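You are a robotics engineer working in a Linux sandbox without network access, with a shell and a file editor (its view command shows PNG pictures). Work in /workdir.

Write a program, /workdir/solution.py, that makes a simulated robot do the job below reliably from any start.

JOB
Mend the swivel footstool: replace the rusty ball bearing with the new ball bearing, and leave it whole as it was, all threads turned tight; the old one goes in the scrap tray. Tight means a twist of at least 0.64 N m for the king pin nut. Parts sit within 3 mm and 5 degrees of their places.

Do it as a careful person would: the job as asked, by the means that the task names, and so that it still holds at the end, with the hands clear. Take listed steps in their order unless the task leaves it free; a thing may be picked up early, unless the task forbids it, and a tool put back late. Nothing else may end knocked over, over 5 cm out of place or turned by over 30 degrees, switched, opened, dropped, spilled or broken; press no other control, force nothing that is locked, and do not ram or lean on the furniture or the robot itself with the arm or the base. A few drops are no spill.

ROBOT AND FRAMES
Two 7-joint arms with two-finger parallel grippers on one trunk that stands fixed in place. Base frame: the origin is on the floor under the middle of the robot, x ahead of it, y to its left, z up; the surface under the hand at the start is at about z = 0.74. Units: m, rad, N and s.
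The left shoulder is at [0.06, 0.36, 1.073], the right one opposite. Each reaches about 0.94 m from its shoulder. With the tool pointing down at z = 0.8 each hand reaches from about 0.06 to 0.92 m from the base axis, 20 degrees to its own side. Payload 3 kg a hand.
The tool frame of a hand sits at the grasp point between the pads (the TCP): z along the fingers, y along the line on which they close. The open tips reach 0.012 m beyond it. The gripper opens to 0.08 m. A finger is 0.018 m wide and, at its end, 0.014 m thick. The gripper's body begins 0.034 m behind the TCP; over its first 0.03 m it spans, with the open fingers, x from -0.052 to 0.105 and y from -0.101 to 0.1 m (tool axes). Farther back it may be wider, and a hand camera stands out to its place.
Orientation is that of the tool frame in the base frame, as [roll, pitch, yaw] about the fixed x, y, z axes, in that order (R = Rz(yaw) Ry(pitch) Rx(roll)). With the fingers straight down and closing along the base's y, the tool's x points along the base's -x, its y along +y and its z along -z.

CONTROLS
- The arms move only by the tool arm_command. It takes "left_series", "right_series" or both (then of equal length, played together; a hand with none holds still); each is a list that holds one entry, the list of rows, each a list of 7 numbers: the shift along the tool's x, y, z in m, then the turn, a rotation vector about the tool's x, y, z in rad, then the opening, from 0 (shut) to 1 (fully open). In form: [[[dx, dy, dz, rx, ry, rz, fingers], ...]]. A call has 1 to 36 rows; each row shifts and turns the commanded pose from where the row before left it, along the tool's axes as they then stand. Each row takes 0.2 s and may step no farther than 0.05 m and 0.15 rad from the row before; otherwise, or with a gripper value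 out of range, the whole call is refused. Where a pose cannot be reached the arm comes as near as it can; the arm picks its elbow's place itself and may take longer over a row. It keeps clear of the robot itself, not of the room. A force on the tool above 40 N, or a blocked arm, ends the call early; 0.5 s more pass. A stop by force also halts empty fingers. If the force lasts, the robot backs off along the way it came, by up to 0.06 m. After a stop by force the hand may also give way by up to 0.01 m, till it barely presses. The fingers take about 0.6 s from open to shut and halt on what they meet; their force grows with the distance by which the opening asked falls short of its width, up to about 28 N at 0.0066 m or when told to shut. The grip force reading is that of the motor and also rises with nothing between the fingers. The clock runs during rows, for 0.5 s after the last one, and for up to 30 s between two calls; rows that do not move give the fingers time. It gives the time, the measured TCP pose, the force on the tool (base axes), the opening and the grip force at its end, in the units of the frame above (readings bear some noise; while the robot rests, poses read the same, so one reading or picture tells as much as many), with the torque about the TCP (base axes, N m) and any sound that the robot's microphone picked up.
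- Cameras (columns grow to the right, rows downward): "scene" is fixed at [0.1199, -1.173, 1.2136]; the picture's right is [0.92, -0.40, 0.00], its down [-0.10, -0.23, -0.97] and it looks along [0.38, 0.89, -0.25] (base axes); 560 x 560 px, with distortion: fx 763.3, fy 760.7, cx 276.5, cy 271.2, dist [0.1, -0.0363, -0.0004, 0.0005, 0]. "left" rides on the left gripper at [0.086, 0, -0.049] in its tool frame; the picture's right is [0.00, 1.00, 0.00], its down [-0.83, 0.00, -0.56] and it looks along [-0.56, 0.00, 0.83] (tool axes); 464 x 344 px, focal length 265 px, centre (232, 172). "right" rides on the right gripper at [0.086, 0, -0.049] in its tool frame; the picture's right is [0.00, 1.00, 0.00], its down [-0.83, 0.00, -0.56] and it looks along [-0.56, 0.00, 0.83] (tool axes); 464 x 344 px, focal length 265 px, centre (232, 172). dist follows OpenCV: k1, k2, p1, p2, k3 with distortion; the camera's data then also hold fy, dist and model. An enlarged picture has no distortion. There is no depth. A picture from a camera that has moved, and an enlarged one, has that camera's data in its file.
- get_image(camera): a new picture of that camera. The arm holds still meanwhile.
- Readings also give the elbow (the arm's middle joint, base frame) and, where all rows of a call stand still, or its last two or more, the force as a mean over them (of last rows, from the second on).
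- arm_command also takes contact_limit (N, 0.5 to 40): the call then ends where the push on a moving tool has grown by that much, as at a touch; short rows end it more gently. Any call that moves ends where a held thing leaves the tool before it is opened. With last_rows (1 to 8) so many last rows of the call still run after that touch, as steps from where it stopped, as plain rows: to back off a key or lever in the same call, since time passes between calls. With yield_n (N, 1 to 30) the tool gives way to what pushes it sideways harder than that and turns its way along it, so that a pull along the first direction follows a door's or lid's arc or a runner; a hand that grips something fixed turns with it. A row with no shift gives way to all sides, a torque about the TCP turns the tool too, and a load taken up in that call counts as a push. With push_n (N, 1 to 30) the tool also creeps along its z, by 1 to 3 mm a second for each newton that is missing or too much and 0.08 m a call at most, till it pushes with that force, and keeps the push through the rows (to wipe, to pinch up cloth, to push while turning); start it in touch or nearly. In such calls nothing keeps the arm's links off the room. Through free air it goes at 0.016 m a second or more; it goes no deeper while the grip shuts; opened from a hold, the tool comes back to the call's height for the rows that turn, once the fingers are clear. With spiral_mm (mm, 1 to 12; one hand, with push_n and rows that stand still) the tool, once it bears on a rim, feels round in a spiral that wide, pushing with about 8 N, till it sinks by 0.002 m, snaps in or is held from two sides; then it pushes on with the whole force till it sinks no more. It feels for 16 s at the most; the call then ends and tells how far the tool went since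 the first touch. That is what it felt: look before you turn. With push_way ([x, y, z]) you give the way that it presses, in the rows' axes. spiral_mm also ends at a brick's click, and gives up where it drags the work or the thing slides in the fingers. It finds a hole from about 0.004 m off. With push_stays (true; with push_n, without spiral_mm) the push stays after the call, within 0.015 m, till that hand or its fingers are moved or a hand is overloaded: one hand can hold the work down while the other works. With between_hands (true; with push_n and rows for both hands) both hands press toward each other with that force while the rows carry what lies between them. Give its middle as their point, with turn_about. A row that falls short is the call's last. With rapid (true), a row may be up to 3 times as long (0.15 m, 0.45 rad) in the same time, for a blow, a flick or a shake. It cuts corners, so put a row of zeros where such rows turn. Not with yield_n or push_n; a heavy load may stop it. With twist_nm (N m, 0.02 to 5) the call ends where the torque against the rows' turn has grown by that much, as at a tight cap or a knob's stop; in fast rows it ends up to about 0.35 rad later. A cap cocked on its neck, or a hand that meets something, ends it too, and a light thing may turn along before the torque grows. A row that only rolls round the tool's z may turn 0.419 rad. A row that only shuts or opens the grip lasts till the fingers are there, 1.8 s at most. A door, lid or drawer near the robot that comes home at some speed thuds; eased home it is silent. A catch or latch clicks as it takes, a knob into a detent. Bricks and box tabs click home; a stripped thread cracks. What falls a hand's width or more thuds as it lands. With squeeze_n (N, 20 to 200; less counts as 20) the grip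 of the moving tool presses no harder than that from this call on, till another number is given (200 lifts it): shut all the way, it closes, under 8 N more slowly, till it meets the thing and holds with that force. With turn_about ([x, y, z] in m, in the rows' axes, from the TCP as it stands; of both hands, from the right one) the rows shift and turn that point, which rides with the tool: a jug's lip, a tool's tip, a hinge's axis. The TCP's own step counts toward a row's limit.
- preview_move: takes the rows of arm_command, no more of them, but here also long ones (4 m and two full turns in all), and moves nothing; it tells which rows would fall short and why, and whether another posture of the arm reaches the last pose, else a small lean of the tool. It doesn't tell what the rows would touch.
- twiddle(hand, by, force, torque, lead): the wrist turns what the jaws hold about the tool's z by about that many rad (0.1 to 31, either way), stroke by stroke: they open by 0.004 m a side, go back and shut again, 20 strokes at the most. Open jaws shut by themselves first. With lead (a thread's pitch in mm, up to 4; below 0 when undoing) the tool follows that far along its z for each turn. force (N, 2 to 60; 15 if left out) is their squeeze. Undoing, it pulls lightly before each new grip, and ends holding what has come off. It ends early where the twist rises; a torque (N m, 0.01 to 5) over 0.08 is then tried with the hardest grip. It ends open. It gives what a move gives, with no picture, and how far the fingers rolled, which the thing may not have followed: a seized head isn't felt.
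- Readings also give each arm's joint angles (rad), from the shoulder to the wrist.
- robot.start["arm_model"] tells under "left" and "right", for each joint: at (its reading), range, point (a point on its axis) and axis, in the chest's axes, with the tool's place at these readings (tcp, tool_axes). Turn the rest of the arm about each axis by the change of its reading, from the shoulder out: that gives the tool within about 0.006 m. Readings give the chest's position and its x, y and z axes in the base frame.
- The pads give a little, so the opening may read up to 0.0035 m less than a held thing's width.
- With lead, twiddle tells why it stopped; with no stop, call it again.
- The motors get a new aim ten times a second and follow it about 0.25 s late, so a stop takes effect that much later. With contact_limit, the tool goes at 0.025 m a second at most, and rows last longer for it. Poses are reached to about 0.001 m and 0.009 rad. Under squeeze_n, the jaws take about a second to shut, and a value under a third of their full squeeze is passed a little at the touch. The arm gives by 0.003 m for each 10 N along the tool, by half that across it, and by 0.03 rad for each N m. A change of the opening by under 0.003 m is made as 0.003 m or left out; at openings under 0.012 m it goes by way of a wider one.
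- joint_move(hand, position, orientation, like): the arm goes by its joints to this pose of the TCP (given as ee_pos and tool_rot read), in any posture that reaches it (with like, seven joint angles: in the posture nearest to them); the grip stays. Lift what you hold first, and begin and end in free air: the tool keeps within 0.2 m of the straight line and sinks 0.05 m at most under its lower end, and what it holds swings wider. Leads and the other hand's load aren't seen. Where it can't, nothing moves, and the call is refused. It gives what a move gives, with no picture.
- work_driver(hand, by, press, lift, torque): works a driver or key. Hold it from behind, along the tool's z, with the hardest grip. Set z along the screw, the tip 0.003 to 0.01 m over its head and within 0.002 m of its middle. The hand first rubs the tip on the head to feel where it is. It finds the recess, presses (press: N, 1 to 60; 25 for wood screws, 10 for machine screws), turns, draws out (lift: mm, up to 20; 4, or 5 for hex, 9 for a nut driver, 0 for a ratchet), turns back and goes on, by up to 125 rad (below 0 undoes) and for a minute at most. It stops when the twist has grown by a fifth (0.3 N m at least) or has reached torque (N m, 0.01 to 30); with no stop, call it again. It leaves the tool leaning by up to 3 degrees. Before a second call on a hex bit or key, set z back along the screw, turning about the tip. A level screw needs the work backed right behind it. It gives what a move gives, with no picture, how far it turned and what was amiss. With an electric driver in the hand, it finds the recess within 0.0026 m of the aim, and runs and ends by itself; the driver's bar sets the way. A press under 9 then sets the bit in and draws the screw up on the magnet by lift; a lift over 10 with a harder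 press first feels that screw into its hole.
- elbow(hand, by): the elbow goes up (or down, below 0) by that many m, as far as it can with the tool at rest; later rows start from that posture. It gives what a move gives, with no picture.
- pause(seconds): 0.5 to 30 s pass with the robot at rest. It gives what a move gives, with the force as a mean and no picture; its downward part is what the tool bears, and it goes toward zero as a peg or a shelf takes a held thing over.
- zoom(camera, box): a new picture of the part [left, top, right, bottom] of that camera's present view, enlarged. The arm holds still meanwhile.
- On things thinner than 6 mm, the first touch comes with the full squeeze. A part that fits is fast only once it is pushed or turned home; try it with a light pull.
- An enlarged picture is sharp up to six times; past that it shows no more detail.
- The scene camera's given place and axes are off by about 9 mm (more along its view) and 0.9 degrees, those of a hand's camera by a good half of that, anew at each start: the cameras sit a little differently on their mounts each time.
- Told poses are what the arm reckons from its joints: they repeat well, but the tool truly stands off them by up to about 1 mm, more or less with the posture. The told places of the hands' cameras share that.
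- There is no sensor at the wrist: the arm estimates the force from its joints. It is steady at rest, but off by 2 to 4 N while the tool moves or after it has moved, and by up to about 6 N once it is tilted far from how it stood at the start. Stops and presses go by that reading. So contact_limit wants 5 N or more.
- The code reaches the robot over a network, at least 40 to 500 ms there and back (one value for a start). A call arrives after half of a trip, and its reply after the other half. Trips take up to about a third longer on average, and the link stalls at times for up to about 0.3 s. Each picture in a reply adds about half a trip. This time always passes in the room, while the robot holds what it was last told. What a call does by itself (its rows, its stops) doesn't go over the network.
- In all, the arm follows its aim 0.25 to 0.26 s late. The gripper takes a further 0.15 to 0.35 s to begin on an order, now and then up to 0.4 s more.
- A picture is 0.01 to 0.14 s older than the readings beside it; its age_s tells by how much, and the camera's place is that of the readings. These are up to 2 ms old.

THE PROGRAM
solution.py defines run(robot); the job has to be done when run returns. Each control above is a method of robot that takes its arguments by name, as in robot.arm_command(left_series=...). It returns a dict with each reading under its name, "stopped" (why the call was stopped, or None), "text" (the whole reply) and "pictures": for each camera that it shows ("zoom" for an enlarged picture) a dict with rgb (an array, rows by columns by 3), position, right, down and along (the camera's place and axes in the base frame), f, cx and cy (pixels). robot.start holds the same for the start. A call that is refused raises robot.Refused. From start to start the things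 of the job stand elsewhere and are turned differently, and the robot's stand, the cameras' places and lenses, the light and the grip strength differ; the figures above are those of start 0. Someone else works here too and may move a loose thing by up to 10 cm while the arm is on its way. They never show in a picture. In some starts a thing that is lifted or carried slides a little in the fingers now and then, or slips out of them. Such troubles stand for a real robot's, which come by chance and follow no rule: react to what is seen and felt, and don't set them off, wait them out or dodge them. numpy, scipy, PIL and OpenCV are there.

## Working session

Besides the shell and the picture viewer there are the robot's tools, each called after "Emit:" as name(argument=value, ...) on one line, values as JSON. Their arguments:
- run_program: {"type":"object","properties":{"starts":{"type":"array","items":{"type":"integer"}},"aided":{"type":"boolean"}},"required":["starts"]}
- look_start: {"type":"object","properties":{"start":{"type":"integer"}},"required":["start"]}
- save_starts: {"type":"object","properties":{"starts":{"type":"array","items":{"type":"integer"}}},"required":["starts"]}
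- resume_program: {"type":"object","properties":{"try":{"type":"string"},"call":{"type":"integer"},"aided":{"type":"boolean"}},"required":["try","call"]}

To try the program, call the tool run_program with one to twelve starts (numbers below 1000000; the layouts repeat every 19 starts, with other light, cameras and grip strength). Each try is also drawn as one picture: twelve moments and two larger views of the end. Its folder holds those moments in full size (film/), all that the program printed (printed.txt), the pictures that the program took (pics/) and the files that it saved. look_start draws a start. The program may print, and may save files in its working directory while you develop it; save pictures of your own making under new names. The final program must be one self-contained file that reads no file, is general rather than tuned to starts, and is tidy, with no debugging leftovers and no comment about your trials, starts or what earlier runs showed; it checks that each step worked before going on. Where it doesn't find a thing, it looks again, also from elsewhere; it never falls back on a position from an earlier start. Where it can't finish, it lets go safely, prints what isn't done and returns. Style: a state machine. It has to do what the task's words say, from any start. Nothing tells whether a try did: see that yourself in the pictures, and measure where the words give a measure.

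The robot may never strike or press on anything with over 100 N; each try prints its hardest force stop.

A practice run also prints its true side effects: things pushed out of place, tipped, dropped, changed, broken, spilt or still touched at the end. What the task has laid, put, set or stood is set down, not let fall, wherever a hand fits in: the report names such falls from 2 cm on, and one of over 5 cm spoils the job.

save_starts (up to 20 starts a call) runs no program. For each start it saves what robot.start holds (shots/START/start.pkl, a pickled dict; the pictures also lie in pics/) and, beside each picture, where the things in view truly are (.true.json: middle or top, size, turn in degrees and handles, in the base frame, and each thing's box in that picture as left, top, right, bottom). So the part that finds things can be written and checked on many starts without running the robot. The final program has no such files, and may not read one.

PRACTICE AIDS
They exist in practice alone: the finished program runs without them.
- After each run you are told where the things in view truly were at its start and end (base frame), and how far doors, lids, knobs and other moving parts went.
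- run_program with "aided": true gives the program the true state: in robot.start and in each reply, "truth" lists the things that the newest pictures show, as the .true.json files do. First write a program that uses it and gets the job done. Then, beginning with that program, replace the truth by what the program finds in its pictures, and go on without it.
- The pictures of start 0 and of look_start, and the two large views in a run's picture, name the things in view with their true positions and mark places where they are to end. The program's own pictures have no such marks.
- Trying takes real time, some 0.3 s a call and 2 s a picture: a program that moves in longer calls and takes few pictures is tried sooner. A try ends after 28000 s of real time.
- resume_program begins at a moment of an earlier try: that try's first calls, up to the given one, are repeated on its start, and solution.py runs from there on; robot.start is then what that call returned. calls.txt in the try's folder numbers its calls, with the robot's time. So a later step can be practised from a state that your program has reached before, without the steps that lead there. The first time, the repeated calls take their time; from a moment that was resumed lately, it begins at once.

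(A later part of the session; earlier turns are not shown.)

```bash
cd /workdir; ls; ls runs | tail -15; wc -l src/*.py; cat dev/x_lean.py
```

```text
__pycache__
build.sh
dev
last.sh
mont.py
pic.py
pics
resume.sh
runs
shots
solution.py
src
start0
038_start54
038_start7
038_start8
039_start14
039_start18
039_start2
039_start23
039_start27
039_start29
039_start34
039_start4
039_start5
039_start54
039_start7
039_start8
    83 src/p0_head.py
   198 src/p1_shapes.py
   227 src/p2_vision.py
   173 src/p3_arm.py
    73 src/p4_table.py
   622 src/p5_bench.py
   744 src/p6_job.py
  2120 total

import random as _rd
def _x(self):
    arm=self.left
    rng=_rd.Random(5+int(1e4*sum(self.robot.start['left_ee_pos']))+int(1e4*self.robot.start['right_ee_pos'][1]))
    self.failed_strokes=rng.randrange(2)
    side,allowed=self.ready_spanner(radians(45))
    self.seat_jaw(side)
    back=rng.choice([0.0,0.0,0.008,0.016])
    if back: arm.go(self.spanner_hand(side,0,back),0.003)
    log('INDUCED DROP',fmt(arm.pose),fmt(arm.pose@arm.held),'stool',fmt(self.stool),back)
    phi=bearing_to(self.stool[:3,3],arm.pose[:3,3])
    arm.load=None; arm.set_fingers(0.027); arm.play([arm.aim]*5)
    arm.go(raised(arm.aim,0.05),0.01); arm.opening=0.08
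    for d,z,r in ((0,1.05,0.07),(0,0.99,0.07),(-50,1.05,0.07),(50,1.05,0.07),(-90,1.05,0.07),(90,1.05,0.07),(180,1.05,0.07),(0,1.05,0.0)):
        h=phi+radians(d)
        hand=pose(*self.stool[:2,3],z,h+pi)@pose(-r,pitch=radians(24))
        if not arm.reaches(hand): log('no',d,z,arm.stretch(hand),math.degrees(arm.roll(hand))); continue
        self.use(arm,hand); arm.look(); n=DBG.n
        mid=transform(pose(*self.stool[:3,3],phi),[(0.0,-0.06,0.02),(0.0,0.06,0.02),(0.19,-0.09,-0.145),(0.19,0.09,-0.145)])
        arm.look(mid)
        log('STAND',d,z,r,n,DBG.true('spanner'))
    # topple
    self.park(arm); a=self.right; hand=self.steadying_pose(); a.opening=0.005
    self.travel(a, pose(*(-0.08 * level(hand)[:3, 0])) @ raised(hand, 0.07)); a.go(raised(hand, 0.008))
    log('touch',a.feel_to(hand[2,3]-0.014))
    ax=pose(*self.stool[:3,3]); s=raised(a.aim,-0.003); c=s[:3,3]
    for end in (-40,40,0):
        cur=getattr(self,'_cur',0)
        pts=[pose(*(transform(ax@pose(yaw=radians(t))@inverse(ax),c)-c))@s for t in np.linspace(cur,end,20)]
        log('swept',end,a.play(pts,contact_limit=20.0),a.force); self._cur=end
        a.look(); log(DBG.true('spanner'),DBG.true('cross'))
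    self.leave_stool()
    hand=pose(*self.stool[:2,3],1.05,phi+pi)@pose(-0.07,pitch=radians(24))
    if arm.reaches(hand): self.use(arm,hand); arm.look(); log('AFTER',DBG.true('spanner'))
    raise _Done()
Job.loosen_nut=_x; _x.__name__='loosen_nut'
```

```bash
cd /workdir; for s in 54 2 18 4 8 27 5 29 14 34 23 7; do echo "== $s"; grep -a -E "STAND|INDUCED|swept|AFTER|SHORT|SETBACK" runs/039_start$s/log.txt | cut -c1-220 | head -30; done
```

```text
== 54
 242.2 p47 SETBACK the spanner slipped out of the fingers 
 268.9 p51 SETBACK the spanner slipped out of the fingers 
 301.9 p55 SETBACK the fingers missed the spanner 
 486.5 p75 INDUCED DROP (638.7 401.7 891.9|84.1° t1.8) (633.0 319.0 883.7|-95.7° t0.5) stool (633.6 317.7 885.0|-49.2° t0.0) 0.0
 498.9 p77 STAND 0 1.05 0.07 76 TRUE(637 397 822 -107.0° tilt 48)
 501.1 p79 STAND 0 0.99 0.07 78 TRUE(637 397 822 -107.0° tilt 48)
 504.4 p81 STAND -50 1.05 0.07 80 TRUE(637 397 822 -107.0° tilt 48)
 508.8 p83 STAND 50 1.05 0.07 82 TRUE(637 397 822 -107.0° tilt 48)
 515.2 p85 STAND -90 1.05 0.07 84 TRUE(637 397 822 -107.0° tilt 48)
 522.7 p87 STAND 90 1.05 0.07 86 TRUE(637 397 822 -107.0° tilt 48)
 528.1 p89 STAND 180 1.05 0.07 88 TRUE(637 397 822 -107.0° tilt 48)
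 535.6 p91 STAND 0 1.05 0.0 90 TRUE(637 397 822 -107.0° tilt 48)
 554.3 p91 swept -40 None [-3.8 -3.3  3.8]
 560.2 p92 swept 40 None [-3.1 -3.4  4.4]
 565.6 p93 swept 0 None [ 1.4 -2.2  3.8]
 578.2 p95 AFTER TRUE(655 438 759 -103.0° tilt 7)
== 2
 237.0 p48 INDUCED DROP (830.9 238.0 893.4|55.1° t0.8) (785.5 168.0 885.2|-125.6° t0.3) stool (785.6 166.7 885.2|-19.7° t0.0) 0.0
 244.8 p48 SHORT left (823.1 225.8 1050.0|-122.4° t24.0) (827.6 234.1 971.5|7.3° t5.8) [0.065, 1.154, 0.312, 0.496, -0.253, 1.607, 0.339]
 244.8 p48 SETBACK the left arm fell short of its way 
== 18
 257.6 p48 INDUCED DROP (827.4 327.4 891.0|68.7° t1.7) (800.5 250.3 883.7|-112.0° t0.7) stool (799.1 234.9 884.2|-6.2° t0.0) 0.016
 266.4 p48 SHORT left (819.6 301.8 1050.0|-107.0° t24.0) (822.9 316.9 984.3|-2.3° t8.4) [-0.037, 1.175, 0.377, 0.421, -0.339, 1.719, 0.075]
 266.4 p48 SETBACK the left arm fell short of its way 
== 4
 231.1 p49 INDUCED DROP (729.1 256.1 891.3|49.5° t1.7) (677.7 191.4 884.1|-131.3° t0.4) stool (677.2 190.0 884.7|-84.6° t0.0) 0.0
 243.0 p51 STAND 0 1.05 0.07 50 TRUE(736 262 877 -130.0° tilt 4)
 244.6 p53 STAND 0 0.99 0.07 52 TRUE(736 262 877 -130.0° tilt 4)
 247.2 p55 STAND -50 1.05 0.07 54 TRUE(736 262 877 -130.0° tilt 4)
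 251.1 p57 STAND 50 1.05 0.07 56 TRUE(736 262 877 -130.0° tilt 4)
 255.8 p59 STAND -90 1.05 0.07 58 TRUE(736 262 877 -130.0° tilt 4)
 263.6 p61 STAND 90 1.05 0.07 60 TRUE(736 262 877 -130.0° tilt 4)
 268.2 p63 STAND 180 1.05 0.07 62 TRUE(736 262 877 -130.0° tilt 4)
 274.0 p65 STAND 0 1.05 0.0 64 TRUE(736 262 877 -130.0° tilt 4)
 292.3 p65 swept -40 None [-5.2 -4.4  4. ]
 298.1 p66 swept 40 None [-1.6 -1.7  3.5]
 303.1 p67 swept 0 None [ 2.8 -2.1  5.8]
 315.2 p69 AFTER TRUE(759 282 759 -134.0° tilt 7)
== 8
 221.5 p49 INDUCED DROP (656.9 276.0 891.5|31.5° t1.6) (589.6 231.1 883.5|-148.9° t0.5) stool (588.8 229.9 884.7|-43.2° t0.0) 0.0
 234.2 p51 STAND 0 1.05 0.07 50 TRUE(667 280 877 -148.0° tilt 3)
 235.7 p53 STAND 0 0.99 0.07 52 TRUE(667 280 877 -148.0° tilt 3)
 238.1 p55 STAND -50 1.05 0.07 54 TRUE(667 280 877 -148.0° tilt 3)
 242.7 p57 STAND 50 1.05 0.07 56 TRUE(667 280 877 -148.0° tilt 3)
 245.0 p59 STAND 90 1.05 0.07 58 TRUE(667 280 877 -148.0° tilt 3)
 248.5 p61 STAND 180 1.05 0.07 60 TRUE(667 280 877 -148.0° tilt 3)
 254.1 p63 STAND 0 1.05 0.0 62 TRUE(667 280 877 -148.0° tilt 3)
 273.9 p63 swept -40 None [-2.2 -2.2  6.7]
 279.5 p64 swept 40 None [-4.2 -4.7  6.6]
 284.4 p65 swept 0 None [-0.4 -2.9  7.5]
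 296.1 p67 AFTER TRUE(672 270 816 -134.0° tilt 42)
== 27
 215.3 p49 INDUCED DROP (581.8 319.5 890.3|91.5° t1.8) (586.7 238.3 882.6|-88.9° t0.7) stool (588.8 230.6 884.0|-42.2° t0.0) 0.008
 226.3 p51 STAND 0 1.05 0.07 50 TRUE(588 312 823 -89.0° tilt 47)
 227.6 p53 STAND 0 0.99 0.07 52 TRUE(588 312 823 -89.0° tilt 47)
 230.8 p55 STAND -50 1.05 0.07 54 TRUE(588 312 823 -89.0° tilt 47)
 235.3 p57 STAND 50 1.05 0.07 56 TRUE(588 312 823 -89.0° tilt 47)
 240.7 p59 STAND -90 1.05 0.07 58 TRUE(588 312 823 -89.0° tilt 47)
 247.2 p61 STAND 90 1.05 0.07 60 TRUE(588 312 823 -89.0° tilt 47)
 251.4 p63 STAND 0 1.05 0.0 62 TRUE(588 312 823 -89.0° tilt 47)
 269.2 p63 swept -40 None [-0.5 -4.2  3. ]
 274.7 p64 swept 40 None [-0.1  0.   3.9]
 279.6 p65 swept 0 None [ 2.4 -3.5  3.3]
 290.4 p67 AFTER TRUE(617 327 764 -65.0° tilt 10)
== 5
 117.1 p30 SETBACK the seat slipped out of the fingers 
 148.6 p35 SETBACK the seat is not where it was 
 183.2 p40 SETBACK the seat is not where it was 
 230.5 p45 SETBACK the seat is not where it was 
 328.2 p54 SETBACK the seat is not where it was 
 369.6 p59 SETBACK the seat is not where it was 
 409.5 p64 SETBACK the seat is not where it was 
 510.6 p73 SETBACK the seat is not where it was 
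 547.1 p78 SETBACK the seat is not where it was 
 582.4 p83 SETBACK the seat is not where it was 
 678.1 p92 SETBACK the seat is not where it was 
 717.7 p97 SETBACK the seat is not where it was 
 756.0 p102 SETBACK the seat is not where it was 
 847.0 p111 SETBACK the seat is not where it was 
 885.4 p116 SETBACK the seat is not where it was 
 924.2 p121 SETBACK the seat is not where it was 
== 29
 195.8 p46 INDUCED DROP (719.6 374.4 892.3|14.0° t2.5) (641.5 352.2 884.0|-166.9° t0.7) stool (640.7 351.6 884.6|-120.7° t0.0) 0.0
 209.2 p48 STAND 0 1.05 0.07 47 TRUE(718 363 824 -163.0° tilt 48)
 211.0 p50 STAND 0 0.99 0.07 49 TRUE(718 363 824 -163.0° tilt 48)
 215.0 p52 STAND 50 1.05 0.07 51 TRUE(718 363 824 -163.0° tilt 48)
 219.0 p54 STAND 90 1.05 0.07 53 TRUE(718 363 824 -163.0° tilt 48)
 223.9 p56 STAND 180 1.05 0.07 55 TRUE(718 363 824 -163.0° tilt 48)
 231.2 p58 STAND 0 1.05 0.0 57 TRUE(718 363 824 -163.0° tilt 48)
 250.3 p58 swept -40 None [-2.2 -3.   5.3]
 256.2 p59 swept 40 None [-2.9 -3.5  6.5]
 261.4 p60 swept 0 None [ 1.6 -1.5  6.5]
 274.5 p62 AFTER TRUE(755 349 762 -145.0° tilt 9)
== 14
 222.4 p49 INDUCED DROP (707.3 248.2 891.2|72.6° t1.7) (685.5 169.4 883.5|-108.1° t0.6) stool (684.9 153.8 884.1|-62.2° t0.0) 0.016
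 234.7 p51 STAND 0 1.05 0.07 50 TRUE(705 233 822 -115.0° tilt 47)
 236.0 p53 STAND 0 0.99 0.07 52 TRUE(705 233 822 -115.0° tilt 47)
 239.4 p55 STAND -50 1.05 0.07 54 TRUE(705 233 822 -115.0° tilt 47)
 243.0 p57 STAND 50 1.05 0.07 56 TRUE(705 233 822 -115.0° tilt 47)
 247.6 p59 STAND -90 1.05 0.07 58 TRUE(705 233 822 -115.0° tilt 47)
 253.2 p61 STAND 90 1.05 0.07 60 TRUE(705 233 822 -115.0° tilt 47)
 256.5 p63 STAND 180 1.05 0.07 62 TRUE(705 233 822 -115.0° tilt 47)
 263.1 p65 STAND 0 1.05 0.0 64 TRUE(705 233 822 -115.0° tilt 47)
 280.1 p65 swept -40 None [-4.7 -4.1  6.3]
 285.6 p66 swept 40 None [-6.5 -2.9  7.9]
 290.4 p67 swept 0 None [ 1.6 -0.9  6.8]
 301.4 p69 AFTER TRUE(697 273 761 -135.0° tilt 10)
== 34
 296.2 p48 INDUCED DROP (797.7 370.7 892.2|86.4° t1.4) (795.1 289.3 884.2|-94.4° t0.3) stool (797.1 281.2 884.9|11.3° t0.0) 0.008
 308.9 p50 STAND 0 1.05 0.07 49 TRUE(802 358 824 -93.0° tilt 49)
 311.8 p52 STAND 0 0.99 0.07 51 TRUE(802 358 824 -93.0° tilt 49)
 317.0 p54 STAND -50 1.05 0.07 53 TRUE(802 358 824 -93.0° tilt 49)
 322.1 p56 STAND 50 1.05 0.07 55 TRUE(802 358 824 -93.0° tilt 49)
 329.6 p58 STAND -90 1.05 0.07 57 TRUE(802 358 824 -93.0° tilt 49)
 334.1 p58 SHORT left (796.6 211.2 1050.0|89.6° t24.0) (846.3 262.1 1049.5|-103.5° t23.8) [0.106, 1.077, 0.417, 0.511, -0.78, 1.616, -1.515]
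 334.1 p58 SETBACK the left arm fell short of its way 
 335.8 p58 SHORT left (797.1 281.2 984.9|-6.1° t0.0) (842.4 262.5 1048.1|-100.9° t22.9) [0.143, 1.089, 0.311, 0.469, -0.674, 1.635, -1.499]
 335.8 p58 SETBACK the left arm fell short of its way 
 337.2 p58 SHORT left (797.1 281.2 984.9|-6.1° t0.0) (838.4 263.6 1044.7|-97.8° t22.4) [0.145, 1.1, 0.305, 0.452, -0.66, 1.658, -1.454]
 337.2 p58 SETBACK the left arm fell short of its way 
 339.0 p58 SHORT left (797.1 281.2 984.9|-6.1° t0.0) (832.5 264.4 1039.7|-91.5° t20.7) [0.307, 1.059, -0.284, 0.536, -0.113, 1.609, -1.442]
 339.0 p58 SETBACK the left arm fell short of its way 
 340.4 p58 SHORT left (797.1 281.2 984.9|-6.1° t0.0) (828.1 266.4 1035.0|-85.7° t19.4) [0.283, 1.114, -0.276, 0.435, -0.086, 1.677, -1.353]
 340.4 p58 SETBACK the left arm fell short of its way 
 341.5 p58 SHORT left (797.1 281.2 984.9|-6.1° t0.0) (825.1 266.9 1033.2|-82.3° t18.6) [0.295, 1.082, -0.302, 0.497, -0.049, 1.662, -1.3]
 341.5 p58 SETBACK the left arm fell short of its way 
 342.9 p58 SHORT left (797.1 281.2 984.9|-6.1° t0.0) (821.3 268.1 1027.3|-76.0° t16.8) [0.288, 1.065, -0.295, 0.532, -0.019, 1.662, -1.199]
 342.9 p58 SETBACK the left arm fell short of its way 
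== 23
 260.2 p49 INDUCED DROP (736.7 267.7 891.2|48.4° t1.5) (684.1 204.2 883.1|-131.6° t0.4) stool (677.3 189.6 884.7|-85.3° t0.0) 0.016
 272.5 p51 STAND 0 1.05 0.07 50 TRUE(731 301 761 -152.0° tilt 10)
 275.0 p53 STAND 0 0.99 0.07 52 TRUE(731 301 761 -152.0° tilt 10)
 279.6 p55 STAND -50 1.05 0.07 54 TRUE(731 301 761 -152.0° tilt 10)
 284.1 p57 STAND 50 1.05 0.07 56 TRUE(731 301 761 -152.0° tilt 10)
 290.9 p59 STAND -90 1.05 0.07 58 TRUE(731 301 761 -152.0° tilt 10)
 299.7 p61 STAND 90 1.05 0.07 60 TRUE(731 301 761 -152.0° tilt 10)
 304.0 p63 STAND 180 1.05 0.07 62 TRUE(731 301 761 -152.0° tilt 10)
 311.8 p65 STAND 0 1.05 0.0 64 TRUE(731 301 761 -152.0° tilt 10)
 331.5 p65 swept -40 None [-4.3 -3.4  5.1]
 337.6 p66 swept 40 None [-3.9 -5.2  5.1]
 343.1 p67 swept 0 None [-0.6 -3.5  4.3]
 355.2 p69 AFTER TRUE(731 301 761 -152.0° tilt 10)
== 7
 208.7 p47 SETBACK the spanner slipped out of the fingers 
 597.6 p97 SETBACK the spanner is not where it was 
```

```bash
cd /workdir; cat src/p0_head.py src/p1_shapes.py
```

```text
"""Mend the swivel footstool: swap its rusty ball bearing for the new one.

The left hand does the work on the stool. The right hand steadies the stool
against the spanner and carries what lies out of the left hand's reach. Things
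are found by matching their outlines in the pictures of the hand cameras.

Poses are 4x4 matrices. A thing's frame lies in the middle of its top face. A
hand's frame lies at its TCP, z toward the wrist and x away from its camera.
"""
import math
from collections import Counter, namedtuple
from contextlib import suppress
from itertools import product, takewhile
from math import pi, radians

import cv2
import numpy as np
from scipy.ndimage import gaussian_filter1d
from scipy.spatial import KDTree
from scipy.spatial.transform import Rotation


# ---------------------------------------------------------------- poses

def pose(x=0.0, y=0.0, z=0.0, yaw=0.0, pitch=0.0):
    cos, sin, cos_pitch, sin_pitch = math.cos(yaw), math.sin(yaw), math.cos(pitch), math.sin(pitch)
    return np.array([[cos * cos_pitch, -sin, cos * sin_pitch, x], [sin * cos_pitch, cos, sin * sin_pitch, y],
                     [-sin_pitch, 0.0, cos_pitch, z], [0.0, 0.0, 0.0, 1.0]])


def from_twist(twist):
    """The pose of a shift followed by a rotation vector."""
    matrix = np.eye(4)
    matrix[:3, :3] = Rotation.from_rotvec(twist[3:]).as_matrix()
    matrix[:3, 3] = twist[:3]
    return matrix


def to_twist(matrix):
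    return np.r_[matrix[:3, 3], Rotation.from_matrix(matrix[:3, :3]).as_rotvec()]


def inverse(matrix):
    return np.linalg.inv(matrix)


def transform(matrix, points):
    return np.asarray(points, float) @ matrix[:3, :3].T + matrix[:3, 3]


def raised(matrix, height):
    return pose(z=height) @ matrix


def yaw_of(matrix):
    return math.atan2(matrix[1, 0] - matrix[0, 1], matrix[0, 0] + matrix[1, 1])


def tilt_of(matrix):
    return math.acos(np.clip(matrix[2, 2], -1.0, 1.0))


def level(matrix):
    return pose(*matrix[:3, 3], yaw_of(matrix))


def wrap(angle, period=2 * pi):
    return (angle + period / 2) % period - period / 2


def distance(a, b):
    """The horizontal distance between two poses."""
    return float(np.linalg.norm(a[:2, 3] - b[:2, 3]))


def angle_between(a, b):
    return math.acos(np.clip(((a[:3, :3] * b[:3, :3]).sum() - 1) / 2, -1.0, 1.0))


def bearing_to(origin, point):
    return math.atan2(point[1] - origin[1], point[0] - origin[0])


# ---------------------------------------------------------------- shapes

Outline = namedtuple("Outline", "points tangents walls slack")
FINGER_SECTIONS = ([(-0.001, -0.013), (0.015, -0.013), (0.017, 0.012), (-0.001, 0.012)],
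                   [(-0.001, 0.012), (0.017, 0.008), (0.045, 0.035), (0.0, 0.035)])


def line(start, end, count, z=0.0):
    start, end = np.array([*start, z]), np.array([*end, z])
    points = start + np.linspace(0.08, 0.92, count)[:, None] * (end - start)
    return points, np.tile((end - start) / np.linalg.norm(end - start), (count, 1)), np.zeros((count, 3))


def arc(radius, count, centre=(0, 0), degrees=(0, 360), z=0.0):
    angles = np.radians(np.interp(np.arange(count) + 0.5, [0, count], degrees))
    cos, sin, zero = np.cos(angles), np.sin(angles), np.zeros(count)
    points = np.stack([centre[0] + radius * cos, centre[1] + radius * sin, zero + z], 1)
    return points, np.stack([-sin, cos, zero], 1), np.zeros((count, 3))


def lower_edge(curve, depth):
    """The foot of the wall under a curve that runs anticlockwise round a thing."""
    points, tangents, _ = curve
    return points - [0, 0, depth], tangents, np.cross(tangents, [0, 0, 1])


def moved(curves, matrix):
    turn = matrix[:3, :3].T
    return [(transform(matrix, points), tangents @ turn, walls @ turn) for points, tangents, walls in curves]


def repeated(curves, times):
    return [curve for k in range(times) for curve in moved(curves, pose(yaw=2 * pi * k / times))]


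def outline(curves, slack=0.3):
    """Joins curves drawn in millimetres; slack is how far the true edges may stray from them."""
    points, tangents, walls = (np.vstack(column) for column in zip(*curves))
    return Outline(points / 1000, tangents, walls, slack / 1000)


def slot(y):
    return [line((-33, y - 14), (27.7, y - 14), 14), line((-33, y + 14), (27.7, y + 14), 14),
            line((-40, y - 7), (-40, y + 7), 5),
            arc(7, 3, (-33, y + 7), (90, 180)), arc(7, 3, (-33, y - 7), (180, 270)),
            arc(12.3, 5, (27.7, y + 1.7), (0, 90)), arc(12.3, 5, (27.7, y - 1.7), (270, 360))]


SLOTS = outline(slot(29) + slot(-29))
SEAT = outline(slot(29) + slot(-29) + [arc(115, 110, z=-2)], slack=2.0)
NUT_FLAT = line((8.63, -5), (8.63, 5), 8)
NUT = outline(repeated([NUT_FLAT, lower_edge(NUT_FLAT, 8.15)], 6) + [arc(5.33, 24)], slack=0.2)
PIN = outline([arc(4, 28), lower_edge(arc(5, 28), 2.2), lower_edge(arc(5, 28), 8)], slack=0.2)
FEET = outline(repeated([line((70, -13), (140, -13), 10), line((140, -13), (140, 13), 4),
                         line((140, 13), (70, 13), 10)], 4), slack=1.5)
JAW_TURN = radians(16)
JAW_CURVES = moved([line((-5, 8.9), (13.7, 8.9), 14), line((-5, -8.9), (13.7, -8.9), 14),
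                    line((-9.3, 1.5), (-5, 8.9), 5), line((-9.3, -1.5), (-5, -8.9), 5),
                    arc(19.3, 42, (-1.85, 0), (50, 310))], pose(yaw=JAW_TURN))
JAW = outline(JAW_CURVES + moved([arc(19.3, 20, (-1.85, 0), (115, 215))], pose(yaw=JAW_TURN)), slack=0.4)
SHANK = [line((x0, side * w0 - 2.3), (x1, side * w1 - 2.3), count, z=-2) for side in (-1, 1)
         for x0, w0, x1, w1, count in ((-165, 7.6, -100, 8.2, 16), (-100, 8.2, -40, 9, 14), (-40, 9, -22, 11.2, 5))]
SPANNER = outline(JAW_CURVES + SHANK + [arc(14, 22, (-185, -2.3), z=4), arc(9.8, 16, (-185, -2.3), z=4)], slack=1.0)
TRAY_SIDES = [line((-60, -50), (60, -50), 16), line((60, -50), (60, 50), 14)]
TRAY = outline(repeated(TRAY_SIDES + [lower_edge(side, 25) for side in TRAY_SIDES]
                        + [line((-57, -47), (57, -47), 16), line((57, -47), (57, 47), 14)], 2), slack=1.0)


def disc(radius, bore, thickness):
    rim = arc(radius, 56)
    return outline([rim, lower_edge(rim, thickness), arc(bore, 28)])


BEARING = disc(25, 6.5, 7.5)
RING = disc(28, 6.5, 9)
CROSS_EDGES = [line((12, -12), (90, -12), 16), line((90, -12), (90, 12), 5), line((90, 12), (12, 12), 16)]
CROSS = outline(repeated(CROSS_EDGES + [lower_edge(edge, 8) for edge in CROSS_EDGES] + [arc(4.5, 12, (75, 0))], 4)
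                + [arc(6.6, 16)], slack=0.4)


MIRROR = np.diag([1.0, -1.0, 1.0, 1.0])

# The base's feet, gussets, column and cup, as points under the top of the king pin.
BASE_BODY = outline(repeated([line((15, y), (145, y), 22, -114) for y in (-13, 0, 13)]
                             + [line((15, 0), (15 + reach, 0), 5, -55 - 1.2 * reach) for reach in range(5, 50, 8)], 4)
                    + [arc(17, 12, z=z) for z in range(-140, -40, 15)] + [arc(31, 28, z=z) for z in (-48, -36)]).points
SEAT_BODY = outline([arc(radius, radius // 2) for radius in range(20, 110, 15)]).points


def carried(shape, matrix):
    """An outline as it lies in another frame."""
    return Outline(*moved([shape[:3]], matrix)[0], shape.slack)


def surroundings(shape, place, margin):
    """Points that frame an outline, with a margin all round."""
    points = transform(place, shape.points)
    return np.vstack([points + [dx, dy, 0] for dx in (-margin, margin) for dy in (-margin, margin)])


class Thing:
    """A thing of the job: its shape, how it is held, and where it is thought to be.

    height:    of its top face over the table it lies on
    cell:      the grid on which its outline is matched from close by
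    period:    the turn after which it looks the same, 0 if it is round
    footprint: discs (x, radius) that cover it and the open fingers round it
    grips:     poses of the hand in its frame; width is what the fingers then span
    standoff:  how far over a grip the hand must be to see all of it
    seated:    the height of its top face over the king pin's top, on the stool
    tumbles:   how it may lie after a fall: its tilt, and which of its sides is down, in degrees
    """

    def __init__(self, name, shape, height, cell, period, footprint, grips=(), width=0.0, standoff=0.06,
                 seated=None, detail=None, tumbles=()):
        self.name, self.shape, self.height, self.cell, self.period = name, shape, height, cell, period
        self.footprint, self.grips, self.width, self.standoff = footprint, grips, width, standoff
        self.seated, self.detail, self.tumbles = seated, detail or shape, list(tumbles)
        self.place = self.last_seen = self.home = None
        self.on_stool = False
        self.failed_grips = []

    def lose(self, last_seen):
        self.place, self.last_seen = None, last_seen

    def points(self):
        return transform(self.place, self.shape.points)

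    def makeshift_grips(self):
        """Grips that serve to bring it out of a tight spot."""
        return [grip @ pose(pitch=radians(lean)) for lean in (0, -10, -18, 15, 30) for grip in self.grips]

    def turn_step(self, cell):
        """A turn that is small enough for matching on this grid."""
        points, tangents = self.shape.points - self.shape.points.mean(0), self.shape.tangents
        return 1.6 * cell / max(np.abs((points * tangents).sum(1)).max(), 5 * cell)

    def turns(self, cell, span=None):
        """The turns to try in matching, over the span or all round."""
        if not self.period:
            return [0.0]
        step = self.turn_step(cell)
        if span is None:
            return list(np.arange(0, self.period, step))
        count = math.ceil(span / step)
        return list(np.arange(-count, count + 1) * step)

    def flat_rests(self, cell):
        """Its poses when it lies flat on a surface at height 0."""
        return [pose(z=self.height, yaw=turn) for turn in self.turns(cell)]

    def tipped_rests(self, cell):
        """Its poses when it leans or stands on edge on a surface at height 0."""
        rests = []
        for tilt, side in np.radians(self.tumbles):
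            tipped = pose(pitch=tilt) @ pose(yaw=side)
            height = self.height * tipped[2, 2] - transform(tipped, self.shape.points * [1, 1, 0])[:, 2].min()
            rests += [pose(z=height, yaw=yaw) @ tipped for yaw in np.arange(0, 2 * pi, self.turn_step(cell))]
        return rests

    def alike(self, place):
        """The poses in which the thing lies just as it does in this one."""
        step = {0: pi / 12, pi / 3: pi / 3}.get(self.period, 2 * pi)
        return [place @ pose(yaw=k * step) for k in range(round(2 * pi / step))]


class Spanner(Thing):
    """The spanner, whose jaw points to the other side when it has fallen on its back."""

    def __init__(self):
        super().__init__("spanner", SPANNER, 0.0064, 0.0015, 2 * pi,
                         [(0, 0.035), (-0.08, 0.045), (-0.13, 0.035), (-0.18, 0.03)],
                         grips=[pose(-0.082, -0.0023, 0.007, pi)], width=0.018, standoff=0.12, detail=JAW,
                         tumbles=[*product((10, 22), (0, 180)), *product((30, 55), (90, 270))])
        self.jaw_turn = JAW_TURN

    def turn_over(self):
        self.shape, self.detail = carried(self.shape, MIRROR), carried(self.detail, MIRROR)
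        self.grips, self.jaw_turn = [MIRROR @ self.grips[0] @ MIRROR], -self.jaw_turn

    def makeshift_grips(self):
        """Adds grips the other way round, and grips nearer to the ring."""
        grips = super().makeshift_grips()
        grips += [self.grips[0] @ pose(yaw=pi) @ inverse(self.grips[0]) @ grip for grip in grips]
        return [pose(along - grip[0, 3]) @ grip for along in (-0.085, -0.12, -0.152) for grip in grips]

    def hold_at(self, along):
        self.grips = [pose(np.clip(along, -0.09, -0.072), *self.grips[0][1:3, 3], pi)]

    def balance(self, droop):
        """Moves the grip along the shank, toward the end that has sunk."""
        self.hold_at(self.grips[0][0, 3] - math.copysign(0.005, droop))

    def on_edge(self, middle, yaw):
        """Its pose when it stands on edge, with its middle over this point."""
        return pose(*middle[:2], middle[2], yaw - pi / 2, pi / 2) @ pose(yaw=pi / 2) @ pose(0.092)
```

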